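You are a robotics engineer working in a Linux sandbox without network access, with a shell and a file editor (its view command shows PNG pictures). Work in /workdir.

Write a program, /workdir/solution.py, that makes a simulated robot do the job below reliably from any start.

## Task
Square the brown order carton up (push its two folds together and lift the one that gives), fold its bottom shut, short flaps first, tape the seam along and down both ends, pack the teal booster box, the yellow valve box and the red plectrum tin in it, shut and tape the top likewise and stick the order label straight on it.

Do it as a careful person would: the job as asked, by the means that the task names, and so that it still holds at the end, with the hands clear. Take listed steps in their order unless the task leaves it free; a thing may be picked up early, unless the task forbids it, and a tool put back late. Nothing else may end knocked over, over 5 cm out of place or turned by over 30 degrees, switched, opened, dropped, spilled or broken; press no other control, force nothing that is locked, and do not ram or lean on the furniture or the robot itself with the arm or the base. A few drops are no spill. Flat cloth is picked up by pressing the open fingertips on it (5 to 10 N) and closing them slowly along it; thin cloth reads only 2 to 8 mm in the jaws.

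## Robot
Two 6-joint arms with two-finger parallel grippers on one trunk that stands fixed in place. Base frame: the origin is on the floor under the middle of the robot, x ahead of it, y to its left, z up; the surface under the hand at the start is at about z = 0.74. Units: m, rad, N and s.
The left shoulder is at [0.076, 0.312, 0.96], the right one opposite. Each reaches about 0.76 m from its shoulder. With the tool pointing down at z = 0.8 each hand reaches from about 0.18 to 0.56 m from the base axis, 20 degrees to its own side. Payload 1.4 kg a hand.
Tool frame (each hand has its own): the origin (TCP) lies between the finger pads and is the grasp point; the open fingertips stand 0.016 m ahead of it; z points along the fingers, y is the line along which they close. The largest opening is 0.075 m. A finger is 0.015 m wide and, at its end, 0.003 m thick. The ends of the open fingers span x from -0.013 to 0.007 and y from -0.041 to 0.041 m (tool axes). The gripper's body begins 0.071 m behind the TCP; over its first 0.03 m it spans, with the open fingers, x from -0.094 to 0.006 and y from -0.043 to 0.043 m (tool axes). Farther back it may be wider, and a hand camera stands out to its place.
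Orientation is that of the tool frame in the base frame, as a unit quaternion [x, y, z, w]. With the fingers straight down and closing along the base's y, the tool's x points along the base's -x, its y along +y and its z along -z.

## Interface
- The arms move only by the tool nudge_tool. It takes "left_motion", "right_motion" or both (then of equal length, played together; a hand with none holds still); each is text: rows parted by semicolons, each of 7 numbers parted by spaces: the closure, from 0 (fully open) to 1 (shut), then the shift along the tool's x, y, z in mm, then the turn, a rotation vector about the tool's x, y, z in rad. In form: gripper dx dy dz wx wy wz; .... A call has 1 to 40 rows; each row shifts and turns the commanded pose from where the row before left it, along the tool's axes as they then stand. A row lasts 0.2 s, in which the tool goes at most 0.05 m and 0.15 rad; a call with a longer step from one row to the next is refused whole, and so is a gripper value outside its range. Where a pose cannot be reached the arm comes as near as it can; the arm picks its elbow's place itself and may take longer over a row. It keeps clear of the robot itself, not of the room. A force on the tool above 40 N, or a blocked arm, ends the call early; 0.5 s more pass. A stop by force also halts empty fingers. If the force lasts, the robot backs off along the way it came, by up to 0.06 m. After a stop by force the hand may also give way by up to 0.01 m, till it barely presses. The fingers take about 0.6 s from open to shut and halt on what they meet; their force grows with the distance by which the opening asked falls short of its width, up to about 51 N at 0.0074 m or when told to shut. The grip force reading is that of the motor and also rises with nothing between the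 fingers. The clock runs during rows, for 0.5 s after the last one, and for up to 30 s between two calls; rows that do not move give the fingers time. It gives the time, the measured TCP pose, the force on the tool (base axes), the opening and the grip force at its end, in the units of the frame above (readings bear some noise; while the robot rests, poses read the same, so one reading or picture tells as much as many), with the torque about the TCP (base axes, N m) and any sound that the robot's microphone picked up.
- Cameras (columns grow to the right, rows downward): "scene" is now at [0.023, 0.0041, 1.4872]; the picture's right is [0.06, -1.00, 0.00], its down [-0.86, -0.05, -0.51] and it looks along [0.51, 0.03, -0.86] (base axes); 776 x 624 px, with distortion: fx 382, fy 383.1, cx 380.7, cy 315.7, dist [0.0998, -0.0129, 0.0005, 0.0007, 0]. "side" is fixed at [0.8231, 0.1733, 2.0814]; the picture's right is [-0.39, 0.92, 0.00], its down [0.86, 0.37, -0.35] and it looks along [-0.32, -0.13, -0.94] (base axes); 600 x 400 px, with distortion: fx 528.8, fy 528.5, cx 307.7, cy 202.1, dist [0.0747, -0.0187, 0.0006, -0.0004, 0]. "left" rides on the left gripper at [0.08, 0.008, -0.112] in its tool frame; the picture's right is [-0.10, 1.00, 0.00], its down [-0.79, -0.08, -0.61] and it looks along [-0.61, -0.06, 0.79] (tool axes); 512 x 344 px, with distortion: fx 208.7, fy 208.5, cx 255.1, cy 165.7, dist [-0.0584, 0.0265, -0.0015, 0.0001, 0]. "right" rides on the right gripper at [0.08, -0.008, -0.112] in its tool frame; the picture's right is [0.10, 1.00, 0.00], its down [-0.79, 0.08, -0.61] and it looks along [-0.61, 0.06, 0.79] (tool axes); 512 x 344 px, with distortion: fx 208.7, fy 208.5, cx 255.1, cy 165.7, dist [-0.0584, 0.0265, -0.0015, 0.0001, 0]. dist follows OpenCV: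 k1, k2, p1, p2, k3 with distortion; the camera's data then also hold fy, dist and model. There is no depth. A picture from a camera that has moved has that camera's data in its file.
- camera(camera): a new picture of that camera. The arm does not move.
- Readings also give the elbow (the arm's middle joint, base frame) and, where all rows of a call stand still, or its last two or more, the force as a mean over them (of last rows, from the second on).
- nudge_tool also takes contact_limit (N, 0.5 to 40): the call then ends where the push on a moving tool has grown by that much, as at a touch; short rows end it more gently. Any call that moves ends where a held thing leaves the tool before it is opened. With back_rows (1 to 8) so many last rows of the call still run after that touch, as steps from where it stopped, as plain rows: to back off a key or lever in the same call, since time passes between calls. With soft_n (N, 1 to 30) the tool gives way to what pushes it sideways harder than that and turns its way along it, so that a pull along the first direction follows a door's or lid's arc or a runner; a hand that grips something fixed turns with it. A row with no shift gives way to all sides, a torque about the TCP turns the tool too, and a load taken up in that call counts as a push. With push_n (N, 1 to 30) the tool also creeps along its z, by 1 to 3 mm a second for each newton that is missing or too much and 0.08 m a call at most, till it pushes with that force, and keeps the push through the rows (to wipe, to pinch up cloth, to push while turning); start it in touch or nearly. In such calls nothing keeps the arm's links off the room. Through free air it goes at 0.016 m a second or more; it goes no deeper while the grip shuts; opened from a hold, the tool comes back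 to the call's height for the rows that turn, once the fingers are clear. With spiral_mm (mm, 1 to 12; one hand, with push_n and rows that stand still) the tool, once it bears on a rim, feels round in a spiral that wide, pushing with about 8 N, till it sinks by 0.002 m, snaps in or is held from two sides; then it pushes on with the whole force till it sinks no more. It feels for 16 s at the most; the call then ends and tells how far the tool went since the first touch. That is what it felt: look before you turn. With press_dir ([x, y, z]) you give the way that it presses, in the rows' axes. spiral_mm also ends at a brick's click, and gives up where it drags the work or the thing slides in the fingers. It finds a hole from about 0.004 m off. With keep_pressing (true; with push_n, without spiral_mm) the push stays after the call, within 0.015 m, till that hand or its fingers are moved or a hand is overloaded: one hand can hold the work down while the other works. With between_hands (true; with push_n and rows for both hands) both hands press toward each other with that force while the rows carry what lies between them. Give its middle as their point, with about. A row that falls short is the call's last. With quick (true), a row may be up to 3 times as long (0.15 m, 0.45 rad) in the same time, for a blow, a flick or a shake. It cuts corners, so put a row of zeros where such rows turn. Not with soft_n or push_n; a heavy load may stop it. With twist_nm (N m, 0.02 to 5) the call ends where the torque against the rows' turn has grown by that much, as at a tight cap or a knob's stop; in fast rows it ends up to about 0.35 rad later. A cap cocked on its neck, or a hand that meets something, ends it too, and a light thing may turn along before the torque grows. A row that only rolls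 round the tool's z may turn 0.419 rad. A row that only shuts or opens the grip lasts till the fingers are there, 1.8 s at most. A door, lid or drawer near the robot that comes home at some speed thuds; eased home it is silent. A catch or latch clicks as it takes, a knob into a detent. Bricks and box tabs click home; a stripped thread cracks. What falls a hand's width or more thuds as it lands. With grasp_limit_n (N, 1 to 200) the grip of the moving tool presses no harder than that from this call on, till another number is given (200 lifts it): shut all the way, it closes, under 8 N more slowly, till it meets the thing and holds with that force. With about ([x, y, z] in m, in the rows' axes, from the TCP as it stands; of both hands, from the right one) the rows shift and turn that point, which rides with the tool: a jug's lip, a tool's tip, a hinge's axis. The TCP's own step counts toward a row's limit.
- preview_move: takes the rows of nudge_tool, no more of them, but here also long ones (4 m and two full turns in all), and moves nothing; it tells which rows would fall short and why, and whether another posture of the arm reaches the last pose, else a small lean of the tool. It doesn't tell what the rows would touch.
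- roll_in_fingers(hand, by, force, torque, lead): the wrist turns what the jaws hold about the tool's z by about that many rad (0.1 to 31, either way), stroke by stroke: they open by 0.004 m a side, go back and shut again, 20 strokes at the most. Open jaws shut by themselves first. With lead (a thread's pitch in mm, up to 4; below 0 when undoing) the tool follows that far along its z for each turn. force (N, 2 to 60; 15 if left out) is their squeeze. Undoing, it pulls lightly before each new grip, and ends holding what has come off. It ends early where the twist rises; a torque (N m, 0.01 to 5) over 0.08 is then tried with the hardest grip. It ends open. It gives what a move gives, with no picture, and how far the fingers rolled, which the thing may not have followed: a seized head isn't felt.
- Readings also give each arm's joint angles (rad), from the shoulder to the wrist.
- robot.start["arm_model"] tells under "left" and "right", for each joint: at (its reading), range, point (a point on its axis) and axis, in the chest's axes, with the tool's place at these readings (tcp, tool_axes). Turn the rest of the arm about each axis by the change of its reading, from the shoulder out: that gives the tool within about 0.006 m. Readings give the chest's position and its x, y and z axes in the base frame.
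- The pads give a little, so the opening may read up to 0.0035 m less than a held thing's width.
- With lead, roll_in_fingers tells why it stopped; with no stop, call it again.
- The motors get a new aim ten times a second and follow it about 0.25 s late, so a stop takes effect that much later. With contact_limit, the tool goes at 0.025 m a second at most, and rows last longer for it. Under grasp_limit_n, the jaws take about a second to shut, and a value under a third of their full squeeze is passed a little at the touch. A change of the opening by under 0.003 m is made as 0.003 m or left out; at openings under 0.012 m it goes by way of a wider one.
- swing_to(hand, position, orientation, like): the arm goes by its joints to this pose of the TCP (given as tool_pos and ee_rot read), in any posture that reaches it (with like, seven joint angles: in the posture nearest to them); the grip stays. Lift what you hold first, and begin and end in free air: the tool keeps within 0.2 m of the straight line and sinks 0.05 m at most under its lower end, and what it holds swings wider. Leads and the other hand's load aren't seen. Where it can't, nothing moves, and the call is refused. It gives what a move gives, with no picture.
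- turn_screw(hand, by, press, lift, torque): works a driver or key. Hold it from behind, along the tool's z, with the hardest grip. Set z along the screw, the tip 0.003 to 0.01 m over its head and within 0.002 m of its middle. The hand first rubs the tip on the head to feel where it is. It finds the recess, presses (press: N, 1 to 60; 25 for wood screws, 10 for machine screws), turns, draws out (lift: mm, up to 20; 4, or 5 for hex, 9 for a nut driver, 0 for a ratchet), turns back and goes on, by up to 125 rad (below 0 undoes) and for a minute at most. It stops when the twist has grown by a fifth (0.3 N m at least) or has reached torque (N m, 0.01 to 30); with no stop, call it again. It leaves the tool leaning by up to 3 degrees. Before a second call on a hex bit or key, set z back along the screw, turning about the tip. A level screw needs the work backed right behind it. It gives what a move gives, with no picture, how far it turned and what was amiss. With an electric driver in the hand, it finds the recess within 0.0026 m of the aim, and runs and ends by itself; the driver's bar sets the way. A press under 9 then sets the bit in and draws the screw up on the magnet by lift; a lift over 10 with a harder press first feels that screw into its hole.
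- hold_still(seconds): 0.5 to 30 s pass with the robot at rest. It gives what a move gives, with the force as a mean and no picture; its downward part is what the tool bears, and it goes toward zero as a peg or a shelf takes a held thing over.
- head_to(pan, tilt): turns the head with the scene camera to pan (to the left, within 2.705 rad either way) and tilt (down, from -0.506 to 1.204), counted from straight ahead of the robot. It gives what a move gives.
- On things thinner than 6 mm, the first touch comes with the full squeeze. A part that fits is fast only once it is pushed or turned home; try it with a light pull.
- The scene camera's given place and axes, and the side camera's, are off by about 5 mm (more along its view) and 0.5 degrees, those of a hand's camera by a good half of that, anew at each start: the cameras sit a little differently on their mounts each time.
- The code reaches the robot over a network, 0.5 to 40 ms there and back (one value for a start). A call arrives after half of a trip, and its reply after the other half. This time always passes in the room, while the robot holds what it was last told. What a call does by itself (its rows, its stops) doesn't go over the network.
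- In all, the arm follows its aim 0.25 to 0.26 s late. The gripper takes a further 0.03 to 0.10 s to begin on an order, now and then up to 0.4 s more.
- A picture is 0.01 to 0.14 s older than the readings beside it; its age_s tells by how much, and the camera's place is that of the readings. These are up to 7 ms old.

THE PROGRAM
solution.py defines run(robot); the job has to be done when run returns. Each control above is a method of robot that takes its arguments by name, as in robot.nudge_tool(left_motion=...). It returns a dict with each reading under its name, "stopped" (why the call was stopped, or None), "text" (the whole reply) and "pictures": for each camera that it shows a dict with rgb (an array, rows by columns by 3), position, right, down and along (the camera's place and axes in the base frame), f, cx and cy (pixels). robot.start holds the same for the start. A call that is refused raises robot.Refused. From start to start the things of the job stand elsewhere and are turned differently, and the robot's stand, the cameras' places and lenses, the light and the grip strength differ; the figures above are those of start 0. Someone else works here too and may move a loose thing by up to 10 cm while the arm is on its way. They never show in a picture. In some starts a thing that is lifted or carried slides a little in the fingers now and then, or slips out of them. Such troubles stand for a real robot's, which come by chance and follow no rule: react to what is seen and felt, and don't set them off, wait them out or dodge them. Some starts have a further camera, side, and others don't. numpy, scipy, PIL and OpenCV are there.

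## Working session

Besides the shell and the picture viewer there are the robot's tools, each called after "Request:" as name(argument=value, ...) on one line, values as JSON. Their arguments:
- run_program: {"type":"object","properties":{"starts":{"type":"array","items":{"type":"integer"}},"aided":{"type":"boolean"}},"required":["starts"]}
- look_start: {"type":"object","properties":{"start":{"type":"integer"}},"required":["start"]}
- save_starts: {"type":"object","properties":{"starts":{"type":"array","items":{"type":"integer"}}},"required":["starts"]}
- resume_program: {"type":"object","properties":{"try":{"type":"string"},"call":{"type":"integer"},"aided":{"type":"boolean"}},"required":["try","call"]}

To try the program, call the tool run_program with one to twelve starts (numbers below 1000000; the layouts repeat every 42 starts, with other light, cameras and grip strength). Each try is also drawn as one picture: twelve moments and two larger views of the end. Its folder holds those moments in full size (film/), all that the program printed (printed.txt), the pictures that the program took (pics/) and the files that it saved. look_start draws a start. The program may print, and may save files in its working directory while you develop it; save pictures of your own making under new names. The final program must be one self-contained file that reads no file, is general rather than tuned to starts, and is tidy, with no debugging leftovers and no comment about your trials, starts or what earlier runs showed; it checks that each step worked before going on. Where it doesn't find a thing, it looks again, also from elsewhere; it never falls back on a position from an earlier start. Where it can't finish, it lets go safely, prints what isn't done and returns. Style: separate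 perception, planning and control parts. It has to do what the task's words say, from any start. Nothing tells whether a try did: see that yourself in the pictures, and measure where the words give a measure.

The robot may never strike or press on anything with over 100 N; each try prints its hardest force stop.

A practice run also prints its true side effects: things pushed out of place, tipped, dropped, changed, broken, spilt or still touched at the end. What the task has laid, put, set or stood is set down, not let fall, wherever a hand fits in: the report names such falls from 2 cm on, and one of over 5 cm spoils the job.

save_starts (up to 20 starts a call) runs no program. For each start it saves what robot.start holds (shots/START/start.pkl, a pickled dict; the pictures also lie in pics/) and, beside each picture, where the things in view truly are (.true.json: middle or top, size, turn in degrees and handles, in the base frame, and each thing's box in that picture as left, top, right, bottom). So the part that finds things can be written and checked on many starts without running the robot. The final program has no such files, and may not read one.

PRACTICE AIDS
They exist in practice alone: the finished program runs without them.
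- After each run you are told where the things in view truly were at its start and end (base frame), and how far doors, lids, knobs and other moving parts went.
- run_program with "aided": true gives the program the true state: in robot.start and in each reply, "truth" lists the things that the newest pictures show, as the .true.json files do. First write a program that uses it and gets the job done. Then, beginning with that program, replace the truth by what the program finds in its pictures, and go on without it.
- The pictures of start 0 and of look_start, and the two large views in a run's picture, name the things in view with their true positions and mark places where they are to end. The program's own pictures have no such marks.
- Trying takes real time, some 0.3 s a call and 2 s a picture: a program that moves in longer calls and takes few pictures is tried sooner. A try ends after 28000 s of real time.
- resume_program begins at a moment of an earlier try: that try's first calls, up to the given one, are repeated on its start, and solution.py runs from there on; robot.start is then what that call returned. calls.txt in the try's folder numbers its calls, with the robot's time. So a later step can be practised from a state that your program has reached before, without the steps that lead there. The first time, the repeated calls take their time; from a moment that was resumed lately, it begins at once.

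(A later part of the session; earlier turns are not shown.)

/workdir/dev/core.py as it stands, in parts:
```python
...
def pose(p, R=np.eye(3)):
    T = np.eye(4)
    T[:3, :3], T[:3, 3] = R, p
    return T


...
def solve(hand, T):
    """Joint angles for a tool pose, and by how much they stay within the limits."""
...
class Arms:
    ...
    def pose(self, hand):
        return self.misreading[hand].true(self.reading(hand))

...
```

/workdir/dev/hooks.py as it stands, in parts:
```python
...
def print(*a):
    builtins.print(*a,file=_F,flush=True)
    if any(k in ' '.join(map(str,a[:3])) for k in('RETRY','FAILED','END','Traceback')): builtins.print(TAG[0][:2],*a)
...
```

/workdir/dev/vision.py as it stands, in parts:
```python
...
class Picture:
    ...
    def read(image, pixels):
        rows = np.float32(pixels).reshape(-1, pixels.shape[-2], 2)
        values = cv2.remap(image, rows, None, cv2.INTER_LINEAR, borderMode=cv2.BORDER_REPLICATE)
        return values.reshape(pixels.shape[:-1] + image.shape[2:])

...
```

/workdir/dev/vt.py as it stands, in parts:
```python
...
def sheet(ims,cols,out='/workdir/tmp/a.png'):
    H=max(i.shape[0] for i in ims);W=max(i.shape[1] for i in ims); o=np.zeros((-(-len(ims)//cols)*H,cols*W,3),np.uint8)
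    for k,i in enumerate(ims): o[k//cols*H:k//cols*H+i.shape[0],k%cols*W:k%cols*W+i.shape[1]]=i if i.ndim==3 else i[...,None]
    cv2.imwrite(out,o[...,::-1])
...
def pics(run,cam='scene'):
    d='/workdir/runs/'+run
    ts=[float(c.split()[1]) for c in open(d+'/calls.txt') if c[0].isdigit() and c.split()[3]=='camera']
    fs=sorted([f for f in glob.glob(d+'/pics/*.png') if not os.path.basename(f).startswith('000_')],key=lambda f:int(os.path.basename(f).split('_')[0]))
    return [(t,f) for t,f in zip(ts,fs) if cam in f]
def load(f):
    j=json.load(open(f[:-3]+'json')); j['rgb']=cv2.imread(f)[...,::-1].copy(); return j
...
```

```bash
cd /workdir; for s in 1 2 3 5 7 8 10 17 20 28 31; do echo -n "$s: "; sed -n '/^6:/,/^7:/p' runs/083_start$s/detail.txt | grep -o "ang [0-9]* r [0-9]*" | awk '{printf "%s/%s ",$2,$4}'; echo; done; for s in 41 8; do echo == $s; sed -n '/^5:/,/^6:/p' runs/083_start$s/detail.txt | cut -c1-160 | head -42; done
```

```text
1: 44/54 64/53 154/48 185/49 182/50 180/49 186/49 195/49 210/49 227/50 
2: 38/49 60/48 89/49 191/49 191/49 189/50 188/51 191/51 207/51 218/51 
3: 46/54 66/55 92/54 197/55 196/55 195/55 194/55 198/55 211/55 223/56 
5: 46/55 63/55 89/55 192/54 191/53 190/53 189/55 194/54 211/54 224/56 
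7: 44/52 61/51 88/51 183/48 181/48 182/48 180/48 186/48 204/47 221/46 
8: 33/62 53/62 74/62 188/60 186/58 188/59 194/60 203/59 213/59 221/60 
10: 41/51 52/51 75/50 194/50 195/50 194/49 193/51 195/50 210/50 226/53 
17: 42/51 59/50 84/51 185/47 182/45 182/44 181/47 187/46 205/45 217/45 
20: 44/55 60/54 84/54 177/58 177/57 176/57 189/57 198/57 214/57 225/57 
28: 36/48 59/48 153/47 185/49 184/50 183/49 184/50 191/50 209/50 221/51 
31: 44/55 63/54 154/49 183/50 181/51 180/49 182/49 192/49 208/49 225/49 
== 41
5:taping the bottom 369.5 real 675
   > gun 369.5 [ 501 -316  769] 0 0.997
   > gun_at_hand 378.5 [ 504 -317  769] 0 err [2 0 0] 0 0.963
   width 0.0217
   > gun 394.5 [ 514 -411  769] 53 err [-4  2  0] -1 0.998
   > carton 394.5 [469 -40] -38 93 87 54 57 err [-3 -2] 0.3 90 fb=53 sup 0.73
   > gun 394.5 [ 514 -412  769] 53 err [-4  1  0] -1 0.997
   > gun_at_hand 406.7 [ 520 -413  771] 55 err [2 0 2] 1 1.0
   width 0.0217
  ! 412.8 stopped in row 7 (right hand): the held thing left the tool; the commanded pose is now the measured one
   RETRY 412.8 stopped in row 7 (right hand): the held thing left the tool; the commanded pose is now the measured one
   > gun 421.9 [ 532 -438  769] 56 0.997
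   > gun_at_hand 431.1 [ 538 -440  771] 58 err [3 0 2] 1 1.0
   width 0.0
   RETRY 434.5 the hand missed the tape gun
   > carton 444.4 [469 -39] -38 93 87 54 57 err [-3 -2] 0.4 90 fb=53 sup 0.72
   > gun 444.4 [ 533 -439  769] 57 err [-2  1  0] 0 0.963
  ! 455.7 stopped in row 4 (right hand): the force on the tool passed its limit at 40 N (the readings are from after the stop); the commanded pose is now the me
   RETRY 455.7 stopped in row 4 (right hand): the force on the tool passed its limit at 40 N (the readings are from after the stop); the commanded pose is now t
   > gun 465.2 [ 532 -438  769] 56 err [-3  2  0] -1 0.998
   width 0.0
   RETRY 477.6 the hand missed the tape gun
   > gun 487.6 [ 533 -439  769] 57 0.959
   > gun_at_hand 495.9 [ 538 -440  769] 58 err [3 0 0] 1 1.0
  ! 497.3 stopped in row 4 (right hand): the force on the tool passed its limit at 40 N (the readings are from after the stop); the commanded pose is now the me
   RETRY 497.3 stopped in row 4 (right hand): the force on the tool passed its limit at 40 N (the readings are from after the stop); the commanded pose is now t
   > gun_at_hand 515.5 [ 538 -440  771] 57 err [3 0 2] 0 1.0
   width 0.0
   RETRY 519.0 the hand missed the tape gun
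FAILED 5:taping the bottom the hand missed the tape gun
== 8
5:taping the bottom 346.0 real 632
   > gun_at_hand 352.6 [ 400 -318  768] 0 err [-2 -1 -1] 0 1.0
   width 0.0218
   > gun 369.1 [ 478 -427  769] 56 err [-4  2  0] 0 0.978
   > carton 369.1 [428 -14] -37 90 93 54 57 err [-2 -2] -0.4 90 fb=53 lb=91 lw=87 sup 0.75
   > gun_at_hand 380.2 [ 481 -428  769] 56 err [-1  1  0] 0 1.0
   width 0.0219
   top 399.1 [-80  63   6] 2 F [-0.4 -1.3 -4.5] L [ -3   0 -20]
   higher -0.0064
   > held_gun 401.7 [-1 10  6] err [-6  3  2] 0.745
   -0.150 -0.055 405.3 [-150    1  -52] 3 F [-0.1 -0.8 -1. ] L [ -3   0 -20]
   -0.126 -0.055 407.0 [-112    2  -60] 0 F [5.1 0.3 0.8] L [ -3   0 -20]
   ahead 0.007
   -0.126 -0.035 408.4 [-118   -2  -37] 1 F [5.5 1.  1.5] L [ -3   0 -20] rip
   -0.126 -0.014 409.7 [-119   -1  -16] 1 F [4.5 1.  1.7] L [ -3   0 -20] rip
   -0.126 -0.004 411.0 [-122    0   -5] 1 F [1.3 0.5 0.6] L [ -3   0 -20]
   -0.126 -0.001 411.9 [-122    0   -5] 1 F [1.4 1.  0.9] L [ -3   0 -20]
   -0.124 0.002 412.9 [-122    1   -3] 1 F [1.5 1.1 1.2] L [ -3   0 -20]
   -0.122 0.005 413.8 [-122    1   -2] 1 F [1.6 1.  1.3] L [ -3   0 -20]
   -0.121 0.008 414.7 [-121    0    1] 1 F [1.7 1.1 1.6] L [ -3   0 -20]
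   -0.119 0.011 415.7 [-117   -2    8] 1 F [1.5 1.1 1.2] L [ -3   0 -20]
   -0.117 0.014 416.6 [-113   -2   12] 1 F [1.3 1.1 0.8] L [ -3   0 -20]
   -0.116 0.017 417.6 [-97   0  15] -1 F [0.2 1.6 1.3] L [ -3   0 -20]
   -0.093 0.012 419.3 [-89   2  12] 3 F [-0.4 -1.1 -5.9] L [ -3   0 -20] rip
   -0.035 0.012 421.9 [-38   0  11] 8 F [ 0.  -0.5 -6. ] L [ -3   0 -20] rip, rip
   0.005 0.012 432.8 [1 6 8] 24 F [ 0.1 -0.6 -5.7] L [ -1   0 -20] rip, rip
   0.035 0.012 435.5 [31  7  6] 39 F [-0.7 -1.8 -6.5] L [ -1   0 -20] rip, rip
   0.060 0.012 437.9 [57  2  5] 48 F [ 0.2 -0.6 -4.5] L [ -1   0 -20] rip
   > held_gun 437.9 [ 8 -5  5] err [-1  2 -2] 0.885
   0.075 0.012 439.4 [71 -1 10] 50 F [-0.  -0.9 -5.3] L [ -1   0 -20] rip
   0.090 0.012 440.6 [88 -2 10] 49 F [ 0.1 -0.4 -4.6] L [ -1   0 -20] rip
   0.100 0.012 441.7 [97 -1 11] 51 F [ 0.3 -0.4 -3.1] L [ -1   0 -20]
   0.105 0.012 442.6 [101  -1  11] 51 F [ 0.4 -0.1 -3.6] L [ -1   0 -20] rip
   0.110 0.012 443.6 [108  -1  11] 50 F [-0.  -0.6 -3.7] L [ -1   0 -20]
   0.115 0.012 444.5 [109   2  11] 50 F [ 0.8 -0.1 -2.8] L [ -1   0 -20]
   0.120 0.012 445.5 [111   5  11] 50 F [ 0.4 -1.  -3.2] L [ -1   0 -20]
   0.125 0.012 446.4 [112   7  11] 50 F [ 0.  -1.7 -3.4] L [ -1   0 -20]
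   0.130 0.012 447.3 [114   9  10] 50 F [-0.3 -2.7 -3. ] L [ -1   1 -21]
   0.135 0.012 448.3 [114  11  11] 50 F [-0.7 -4.  -3. ] L [ -1   1 -21]
   0.140 0.012 449.2 [115  13  11] 50 F [-0.2 -3.8 -2.5] L [ -1   1 -21]
   0.145 0.012 450.1 [115  15  11] 50 F [ 0.5 -3.5 -1.8] L [ -1   1 -21]
   0.150 0.012 451.1 [116  17  11] 50 F [ 0.9 -3.5 -1.2] L [ -2   1 -21]
```

```bash
cd /workdir; cat dev/plan.py
```

```text
# ======================================================================================
# Planning: where the work is done
# ======================================================================================
GUN_OUTLINE = np.array([[x, y, 0] for x in np.arange(-0.06, 0.09, 0.02) for y in (-0.012, 0.012)]
                       + [ROLL + ROLL_RADIUS * heading(deg) for deg in range(0, 360, 20)]
                       + [[x, -0.046, 0] for x in np.arange(0.12, 0.25, 0.02)] + [[0.23, 0.0, 0], [0.2, 0.01, 0]])
FEEDER_OUTLINE = np.array([[x, y, 0] for x in np.linspace(-0.057, 0.085, 8) for y in np.linspace(-0.06, 0.06, 7)])
SWEEP = np.hypot(END, FLANK)


class Room:
    """The free part of the table: how far ahead it begins, points round what stands on it, and how far left it ends."""
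    FURNITURE = TABLE + 0.17                                         # what stands beside the table may be this high

    def __init__(self, edge, clutter, fence):
        self.edge, self.clutter, self.fence = edge, clutter, fence

    def plus(self, points):
        return Room(self.edge, np.vstack([self.clutter, points[:, :2]]), self.fence)

    def gap_to_fence(self, places):
        beyond = (self.edge + 0.14, self.fence, -self.FURNITURE) - places * (1, 1, -1)
        return np.linalg.norm(np.maximum(beyond, 0), axis=-1) + np.minimum(beyond.max(axis=-1), 0)

    def gap(self, frame, low=(0, 0), high=(0, 0)):
        """From a rectangle in this frame to the nearest thing; below zero where they overlap."""
        local = (self.clutter - frame[:2, 3]) @ frame[:2, :2]
        beyond = np.maximum(np.subtract(low, local), local - high)
        return (np.linalg.norm(np.maximum(beyond, 0), axis=1) + np.minimum(beyond.max(axis=1), 0)).min()

    def gap_to(self, points):
        return np.linalg.norm(self.clutter[:, None] - points[:, :2], axis=2).min()


def lack(*margins, wanted=0.025):
    """The cost of margins that are smaller than wanted."""
    return sum(np.maximum(0.0, 1 - margin / wanted) ** 2 for margin in margins)


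def plan_work_spot(room):
    """Where the standing carton can be turned round, and taped by the right hand from its far end to its near one.
    The seam points between the head's post and the left arm, where that hand has room at the end of its way."""
    def cost(C):
        x, y = C[:2, 3]
        margin = solve('right', Lane(C, BOTTOM_UP).gun(-0.15, 0.04, 3).T)[1]
        return (lack(room.gap(C) - SWEEP, room.gap(C, (END, -0.03), (END + 0.06, 0.03)), x - END - room.edge)
                + lack(margin, wanted=0.2) + ((x - 0.43) / 0.06) ** 2 + ((y + 0.02) / 0.15) ** 2)

    return min((flat_pose(x, y, max(-36, -32 + 125 * y))
                for x in np.arange(0.405, 0.486, 0.005) for y in np.arange(-0.12, 0.071, 0.005)), key=cost)


def plan_blank_spot(room, blank):
    """Where the flat carton has room for a hand at either fold, and both are within easy reach."""
    def cost(C):
        x, y = C[:2, 3]
        on_the_way = room.gap(blend(blank, C, 0.5), (-LENGTH / 2, -0.125), (LENGTH / 2 + WIDTH, 0.125))
        return (lack(room.gap(C, (-0.125, -0.125), (0.27, 0.125)), room.gap(C, (0.26, -0.05), (0.31, 0.05)),
                     x - 0.07 - room.edge, wanted=0.02) + lack(on_the_way, wanted=0.01)
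                + ((x - 0.43) / 0.06) ** 2 + ((y - 0.06) / 0.2) ** 2 + ((yaw_of(C) + 90) / 15) ** 2)

    options = [flat_pose(x, y, deg) for x in np.arange(0.37, 0.491, 0.01) for y in np.arange(-0.12, 0.141, 0.01)
               for deg in range(-110, -69, 5)]
    best = min(options, key=cost)
    return blank if cost(blank) < cost(best) + 0.5 else best


def plan_parking(room, home, spot):
    """Where the gun lies crosswise, so that the right hand can take it either way round, clear of the carton."""
    def cost(G):
        outline = at(G, GUN_OUTLINE)
        margin = min(solve('right', shifted(G @ grip, up * Z))[1] for grip in (CARRY, TAPING) for up in (0, 0.08))
        from_carton = np.linalg.norm(outline[:, :2] - spot[:2, 3], axis=1).min() - SWEEP - 0.03
        return (lack(room.gap_to(outline), from_carton, at(G, ROLL)[0] - ROLL_RADIUS - room.edge) + 2 * lack(margin, wanted=0.2)
                + (np.linalg.norm(at(G, ROLL) - at(home, ROLL)) / 0.1) ** 2)

    return min((pose(at(home, ROLL) + (dx, dy, 0) - turn(Z, deg) @ ROLL, turn(Z, deg)) for deg in range(40, 91, 5)
                for dx in np.arange(-0.12, 0.061, 0.02) for dy in np.arange(-0.06, 0.061, 0.02)), key=cost)


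def gun_grip(along, tilt, way):
    """The tool's pose in the gun's frame, holding its handle."""
    return pose([along, 0, 0], axes([sin(tilt), 0, -cos(tilt)], y=way * Y))


CARRY, TAPING = gun_grip(0.03, 10, 1), gun_grip(0.035, 15, -1)


def plan_shift(room, C, spot):
    """How far the tube is to be slid to the right, so that it can lean over to the left and is then near the work spot."""
    for shift in np.arange(0, 0.1, 0.01):
        moved = C @ pose(shift * X)
        if room.gap(moved, (-0.165, -0.125), (-0.11, 0.125)) > 0 and moved[1, 3] < spot[1, 3] + 0.09:
            break
    return shift


def plan_crosswise(room, spot):
    """Where the right hand can stand the carton up, with a short flap towards either hand."""
    def cost(C):
        tool = standing_up(C, shifted(C, 0.01 * X), 1, 0)
        margin = min(solve('right', shifted(tool, up * Z))[1] for up in (0, 0.055))
        front = at(C, corners((-END, -FLANK, 0), (END, FLANK, 0)))[:, 0].min()
        return (lack(room.gap(C, (-END, -FLANK), (END, FLANK)), front + 0.015 - room.edge, wanted=0.03) + 2 * lack(margin, wanted=0.2)
                + (np.linalg.norm(C[:2, 3] - spot[:2, 3] + (0.02, 0)) / 0.08) ** 2 + ((yaw_of(C) + 90) / 25) ** 2)

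    return min((flat_pose(x, y, deg) for x in np.arange(0.37, 0.471, 0.01) for y in np.arange(-0.1, 0.081, 0.01)
                for deg in (-105, -100, -95, -90)), key=cost)
```

```bash
cd /workdir; python3 - <<'E'
from PIL import Image
import glob
a=[Image.open(f).convert('RGB') for f in sorted(glob.glob('/workdir/runs/083_start41/film/*.png'))]; print(sorted(glob.glob('/workdir/runs/083_start41/film/*.png'))[-4:],a[0].size)
exec(open('/workdir/dev/vt.py').read())
P=pics('083_start41'); f=[f for t,f in P if t>=444][0]
ims=[cv2.imread(f)[100:480,300:776,::-1]]
R=pics('083_start41','right'); ims+=[cv2.imread(f)[...,::-1] for t,f in R if t>400][:2]
sheet(ims,3)
E
sed -n '/^5:/,/^6:/p' runs/083_start8/detail.txt | cut -c1-160 | sed -n '43,62p'; sed -n '/^12:/,$p' runs/083_start8/detail.txt | cut -c1-130 | grep -v "^   -\?0\.[01]" | head -60
```

```text
['/workdir/runs/083_start41/film/08_400s.png', '/workdir/runs/083_start41/film/09_444s.png', '/workdir/runs/083_start41/film/10_507s.png', '/workdir/runs/083_start41/film/11_529s.png'] (640, 400)
   0.126 -0.014 453.2 [87 10 12] 61 F [-2.  -1.3 -3.3] L [ -2   1 -21]
   0.126 -0.035 454.6 [73 17 10] 65 F [-2.6 -1.5 -5.9] L [ -1   1 -21] rip
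   RETRY 454.6 the tape gun is stuck
  ! 484.5 stopped in row 3 (right hand): the force on the tool passed its limit at 40 N (the readings are from after the stop); the commanded pose is now the me
   > carton 484.5 [413  -1] -35 93 93 90 90 err [-5  1] 0.3 90 fb=90 lw=87 rb=93 sup 0.68
   > gun FAILED the tape gun is not to be seen []
   RETRY 484.5 the tape gun is not to be seen
   > carton 506.1 [414  -1] -35 93 93 90 90 err [-6  1] 0.3 90 lb=91 lw=87 sup 0.7
   > gun 506.1 [ 477 -432  769] 53 err [-4  2  0] -1 0.984
   > gun_at_hand 513.6 [ 480 -434  769] 54 err [-1  0  0] 0 1.0
   width 0.0218
   top 532.9 [-83  56   4] 3 F [-0.2  2.  -3.6] L [ -4   0 -21]
   higher -0.0076
   > held_gun 535.5 [-8  0  7] err [-8  3  3] 0.711
   -0.150 -0.055 539.0 [-149    2  -62] 3 F [0.  1.  0.7] L [ -4   0 -21]
   -0.126 -0.055 540.8 [-110    2  -71] -1 F [5. 3. 3.] L [ -4   0 -21]
   ahead 0.0088
   -0.126 -0.035 542.1 [-118   -2  -47] 1 F [5.5 3.  3. ] L [ -4   0 -21] rip
   -0.126 -0.014 543.4 [-119   -1  -27] 1 F [4.6 3.6 3.4] L [ -4   0 -21] rip
   -0.126 -0.004 544.6 [-122    1  -20] 1 F [1.6 4.  3.1] L [ -4   0 -21]
12:taping the top 970.4 real 1836
   > carton 970.4 [432 -13] -34 90 99 54 51 err [ 4 -1] 0.7 90  sup 0.81
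   > gun_at_hand 982.5 [ 477 -434  769] 55 err [0 0 0] 1 1.0
   width 0.0
   RETRY 986.0 the hand missed the tape gun
   > gun 996.1 [ 497 -432  769] 60 err [-4  2  0] -1 0.975
   > gun_at_hand 1005.3 [ 500 -433  768] 61 err [-1  1 -1] 0 1.0
   width 0.0218
   top 1023.5 [-82  62   2] 2 F [-0.3 -0.8 -5.3] L [ -3   0 -20]
   higher -0.01
   > held_gun 1026.0 [ 2 -4 10] err [ 4 -3  5] 0.61
   ahead -0.005
   > held_gun 1064.2 [ 0 -3 -1] err [-7 -1  0] 0.86
   > gun 1114.0 [ 473 -431  769] 54 err [-3  2  0] -1 0.987
   > carton 1114.0 [434 -13] -34 93 93 90 90 err [3 0] 1.1 90  sup 0.74
   RETRY 1114.0 the tape tore
   > gun_at_hand 1128.5 [ 476 -432  769] 55 err [0 1 0] 0 1.0
   width 0.0218
   top 1146.8 [-80  61   2] 2 F [-0.3 -0.1 -4.6] L [ -5   0 -23]
   higher -0.01
   > held_gun 1149.4 [-8  1 10] err [-6  0  5] 0.719
   ahead 0.0063
   > held_gun 1187.8 [ 4 -4  6] err [-10   0   1] 0.64
   > gun 1237.5 [ 472 -434  769] 54 err [-3  2  0] 0 0.981
   > carton 1237.5 [434 -14] -34 93 93 90 90 err [3 0] 0.3 90  sup 0.75
   RETRY 1237.5 the tape tore
   > gun 1245.0 [ 471 -434  769] 54 err [-4  2  0] 0 0.989
   > gun_at_hand 1253.3 [ 474 -435  769] 54 err [-1  1  0] 0 1.0
   width 0.0
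   RETRY 1256.8 the hand missed the tape gun
   > gun 1267.3 [ 472 -435  769] 54 err [-3  1  0] 0 0.977
   width 0.0
   RETRY 1279.1 the hand missed the tape gun
   > gun 1289.2 [ 471 -434  769] 54 err [-4  2  0] 0 0.99
   > gun_at_hand 1297.3 [ 475 -435  769] 54 err [0 1 0] 0 1.0
   width 0.0
   RETRY 1300.8 the hand missed the tape gun
FAILED 12:taping the top the hand missed the tape gun
```

View /workdir/tmp/a.png

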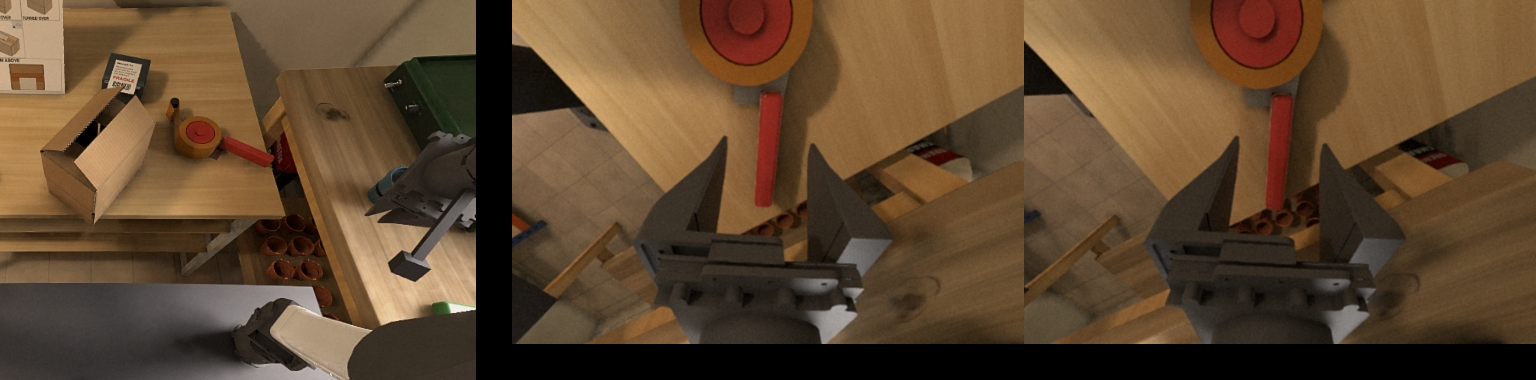

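```bash
cd /workdir; cat > dev/q.py <<'E'
"""q.py RUN t0 t1 hand : joints read and aimed at"""
import sys
exec(open('/workdir/dev/vt.py').read())
run,t0,t1,h=sys.argv[1],float(sys.argv[2]),float(sys.argv[3]),sys.argv[4]
for l in pickle.load(open('/workdir/runs/%s/log.pkl'%run,'rb')):
    if 'goal' in l and t0<=l['t']<=t1:
        s=l['state']; R=pose(s[h+'_tool_pos'],Rotation.from_quat(s[h+'_ee_rot']).as_matrix())
        print(l['t'],R[:3,3],solve(h,R)[0].round(2),'aim-read',(solve(h,l['aim'][h])[0]-solve(h,R)[0]).round(2),'goal-read',(solve(h,l['goal'][h][0])[0]-solve(h,R)[0]).round(2),np.array(s[h+'_wrist_force']).round())
E
python3 dev/q.py 083_start8 437 455 right | sed -n '1~2p'; grep -A1 "misreading" runs/083_start8/detail.txt | grep misr | cut -c1-150; sed -n '/^12:/,$p' runs/083_start8/detail.txt | cut -c1-110 | sed -n '9,62p'
```

```text
437.9 [0.283 0.101 1.095] [ 1.33 -0.01  2.02 -0.2   2.2  -0.71] aim-read [ 0.01  0.01  0.02 -0.03 -0.01  0.02] goal-read [-0.02 -0.    0.02 -0.02 -0.02  0.01] [ 1. -0.  4.]
440.6 [0.252 0.123 1.092] [ 1.44  0.05  2.   -0.25  2.31 -0.72] aim-read [ 0.    0.01 -0.01 -0.01 -0.    0.05] goal-read [-0.02 -0.    0.02 -0.   -0.02  0.01] [ 0. -6. -1.]
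442.6 [0.237 0.132 1.089] [ 1.48  0.09  1.98 -0.26  2.36 -0.73] aim-read [ 0.01  0.01 -0.02 -0.02  0.    0.03] goal-read [-0.02 -0.    0.02 -0.   -0.02  0.02] [ 2. -7. -2.]
444.5 [0.231 0.135 1.09 ] [ 1.5   0.1   1.95 -0.24  2.39 -0.71] aim-read [ 0.01  0.01 -0.01 -0.03 -0.    0.03] goal-read [-0.01 -0.    0.02 -0.01 -0.03  0.01] [ 2. -8. -4.]
446.4 [0.228 0.136 1.089] [ 1.52  0.12  1.93 -0.23  2.44 -0.69] aim-read [ 0.01  0.02 -0.03 -0.02 -0.04  0.02] goal-read [-0.01  0.01  0.01 -0.01 -0.06 -0.  ] [  1. -13.  -4.]
448.3 [0.227 0.139 1.089] [ 1.53  0.16  1.88 -0.2   2.49 -0.67] aim-read [ 0.01  0.03 -0.03 -0.05 -0.08 -0.  ] goal-read [-0.01  0.02  0.   -0.04 -0.1  -0.02] [ -1. -18.  -4.]
450.1 [0.226 0.139 1.089] [ 1.54  0.18  1.86 -0.19  2.53 -0.66] aim-read [ 0.02  0.03 -0.04 -0.04 -0.1  -0.01] goal-read [ 0.    0.02 -0.   -0.03 -0.12 -0.03] [  1. -20.  -4.]
453.2 [0.238 0.135 1.063] [ 1.51  0.2   1.99 -0.39  2.49 -0.89] aim-read [-0.01  0.01  0.01 -0.05  0.02 -0.01] goal-read [-0.    0.01  0.02 -0.04 -0.1   0.12] [-2.  0.  2.]
   > misreading 48.0 left 0.76 [-0.3 -0.3  0.1 -1.7 -0.7  1.2] [-1.  2. -2.] [ 3. -0. -3.]
   > misreading 93.3 right 0.728 [ 0.1 -0.1 -0.1  2.3  0.3  1.5] [-1. -1. -2.] [-1.  1. -3.]
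   top 1023.5 [-82  62   2] 2 F [-0.3 -0.8 -5.3] L [ -3   0 -20]
   higher -0.01
   > held_gun 1026.0 [ 2 -4 10] err [ 4 -3  5] 0.61
   -0.150 -0.040 1029.5 [-147    1  -45] 2 F [-0.2 -0.  -0.7] L [ -3   0 -20]
   -0.126 -0.040 1031.2 [-124    0  -51] 2 F [6.2 2.8 2.2] L [ -3   0 -20] rip
   ahead -0.005
   -0.126 -0.020 1032.5 [-120   -3  -29] 2 F [6.  4.3 4.1] L [ -3   0 -20] snap, rip
   -0.126 -0.014 1033.5 [-120   -1  -25] 1 F [5.  4.2 3.9] L [ -3   0 -20]
   -0.126 -0.004 1034.7 [-124    3  -20] 2 F [2.  3.9 3.3] L [ -3   0 -20]
   -0.126 -0.001 1035.7 [-123    3  -18] 1 F [2.  3.6 3. ] L [ -3   0 -20]
   -0.124 0.002 1036.6 [-123    1  -15] 2 F [2.1 3.8 3.3] L [ -3   0 -20]
   -0.122 0.005 1037.5 [-123    0  -12] 2 F [2.2 3.7 2.8] L [ -3   0 -20]
   -0.121 0.008 1038.5 [-123    0   -7] 2 F [2.4 3.5 2.9] L [ -3   0 -20]
   -0.119 0.011 1039.4 [-123    0   -5] 2 F [2.4 3.6 2.9] L [ -3   0 -20]
   -0.117 0.014 1040.4 [-123   -1   -1] 2 F [2.5 3.6 2.9] L [ -3   0 -20]
   -0.116 0.017 1041.3 [-120   -3    7] 2 F [2.3 3.4 2.2] L [ -3   0 -20]
   -0.116 0.020 1042.2 [-117   -2   10] 2 F [2.1 3.9 2.6] L [ -3   0 -20]
   -0.116 0.023 1043.2 [-112   -3   15] 1 F [1.5 3.8 2.1] L [ -3   0 -20]
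   -0.116 0.026 1044.1 [-97   1  16] -1 F [0.3 3.4 1.4] L [ -3   0 -20]
   -0.093 0.012 1045.9 [-94  -2  13] 4 F [-0.5  0.3 -6.2] L [ -3   0 -20] rip
   -0.035 0.012 1048.4 [-49  -3  14] 11 F [ 1.1  3.1 -3.8] L [ -3   0 -20] rip, rip
   0.005 0.012 1059.3 [ 1  1 13] 25 F [ 1.5  3.7 -3.1] L [ -1   1 -20] rip, rip
   0.035 0.012 1062.1 [28  2 12] 39 F [ 2.   2.7 -4.8] L [ -1   1 -20] rip, rip
   0.060 0.012 1064.2 [55  5 11] 49 F [ 0.7  0.8 -6.5] L [ -1   1 -20] rip
   > held_gun 1064.2 [ 0 -3 -1] err [-7 -1  0] 0.86
   0.075 0.012 1066.0 [68  5 10] 50 F [ 0.5  0.7 -6.8] L [ -1   1 -20] rip
   0.090 0.012 1067.1 [84  3 11] 50 F [-0.   0.1 -6.6] L [ -1   1 -20] rip
   0.100 0.012 1068.3 [94  3 11] 51 F [-0.2 -0.2 -5.1] L [ -1   1 -20] rip
   0.105 0.012 1069.2 [97  2 10] 51 F [ 0.  -0.1 -5.2] L [ -1   1 -20]
   0.110 0.012 1070.1 [102   0  10] 51 F [ 0.3  0.2 -5. ] L [ -1   1 -20]
   0.115 0.012 1071.1 [110   0  11] 51 F [-0.3 -0.4 -5.2] L [ -1   1 -20]
   0.120 0.012 1072.0 [129   4 -13] 48 F [-1.6 -1.4 -2.2] L [ -1   1 -20]
   0.126 -0.014 1074.0 [119   2 -24] 55 F [-4.   0.1 -0.1] L [ -1   1 -20]
   0.126 -0.035 1075.3 [119   2 -45] 55 F [-5.4 -0.2 -0.5] L [ -1   1 -20] rip
   0.126 -0.045 1076.5 [119   1 -54] 55 F [-5.5 -0.5 -0.6] L [ -1   1 -20] snap, rip
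   0.126 -0.045 1078.2 [118  -3 -54] 45 F [-3.8  0.  -1. ] L [ -1   1 -20]
   0.126 -0.045 1079.6 [118  -4 -52] 38 F [-3.2  0.8 -0.6] L [ -1   1 -20] snap
   > gun 1114.0 [ 473 -431  769] 54 err [-3  2  0] -1 0.987
   > carton 1114.0 [434 -13] -34 93 93 90 90 err [3 0] 1.1 90  sup 0.74
   RETRY 1114.0 the tape tore
   > gun_at_hand 1128.5 [ 476 -432  769] 55 err [0 1 0] 0 1.0
   width 0.0218
   top 1146.8 [-80  61   2] 2 F [-0.3 -0.1 -4.6] L [ -5   0 -23]
   higher -0.01
   > held_gun 1149.4 [-8  1 10] err [-6  0  5] 0.719
   -0.150 -0.040 1152.8 [-149    1  -45] 3 F [0.  0.7 0.1] L [ -5   0 -23]
   -0.126 -0.040 1154.5 [-113    3  -55] 0 F [5.3 2.2 2.2] L [ -5   0 -23] rip
   ahead 0.0063
   -0.126 -0.020 1155.9 [-118   -3  -28] 1 F [5.6 2.9 2.2] L [ -5   0 -23] snap, rip
   -0.126 -0.014 1156.8 [-119   -2  -22] 1 F [4.7 3.2 2.8] L [ -5   0 -23]
   -0.126 -0.004 1158.0 [-123    1  -18] 2 F [1.7 3.8 2.7] L [ -5   0 -23]
   -0.126 -0.001 1158.9 [-122    1  -17] 2 F [1.7 4.  2.9] L [ -5   0 -23]
   -0.124 0.002 1159.8 [-122    2  -15] 1 F [1.8 3.4 2.6] L [ -5   0 -23]
   -0.122 0.005 1160.9 [-122    2  -13] 2 F [2.  3.3 2.9] L [ -5   0 -23]
```

```bash
cd /workdir; wc -l dev/*.py; ls runs | tail -15
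```

```text
    52 dev/aid.py
    16 dev/at.py
   452 dev/core.py
   291 dev/core_v1.py
    88 dev/dry.py
    32 dev/e1.py
    21 dev/e10.py
    14 dev/e11.py
    30 dev/e12.py
    42 dev/e13.py
    18 dev/e14.py
    29 dev/e15.py
    21 dev/e16.py
    34 dev/e17.py
    17 dev/e18.py
    22 dev/e19.py
    36 dev/e2.py
    30 dev/e20.py
    29 dev/e21.py
    19 dev/e22.py
    23 dev/e23.py
    16 dev/e24.py
    21 dev/e25.py
    10 dev/e26.py
    52 dev/e27.py
    25 dev/e28.py
    25 dev/e29.py
    14 dev/e3.py
    32 dev/e30.py
    29 dev/e31.py
    26 dev/e32.py
    17 dev/e33.py
    18 dev/e34.py
    30 dev/e35.py
    42 dev/e36.py
    10 dev/e37.py
    15 dev/e38.py
    22 dev/e39.py
    14 dev/e4.py
    11 dev/e5.py
    22 dev/e6.py
     3 dev/e7.py
    14 dev/e8.py
    18 dev/e9.py
     5 dev/ed.py
   169 dev/eyes.py
    84 dev/eyes_true.py
    16 dev/fric.py
   153 dev/hooks.py
    27 dev/kin.py
    10 dev/lg.py
    10 dev/lg2.py
    14 dev/lg3.py
    89 dev/lib0.py
   173 dev/lib1.py
    15 dev/lint.py
    22 dev/mk.py
    21 dev/mk2.py
    17 dev/mk3.py
    17 dev/mont.py
   408 dev/moves.py
   110 dev/plan.py
     8 dev/q.py
    46 dev/s1.py
    18 dev/s2.py
    15 dev/s3.py
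    10 dev/s4.py
   577 dev/steps.py
    12 dev/stiff.py
    12 dev/stiff2.py
    26 dev/things.py
   460 dev/vision.py
    45 dev/vt.py
    24 dev/x1.py
    28 dev/x2.py
    29 dev/x3.py
    15 dev/x4.py
    24 dev/x5.py
  4511 total
082_start4
082_start41
082_start7
083_start1
083_start10
083_start17
083_start2
083_start20
083_start28
083_start3
083_start31
083_start41
083_start5
083_start7
083_start8
```

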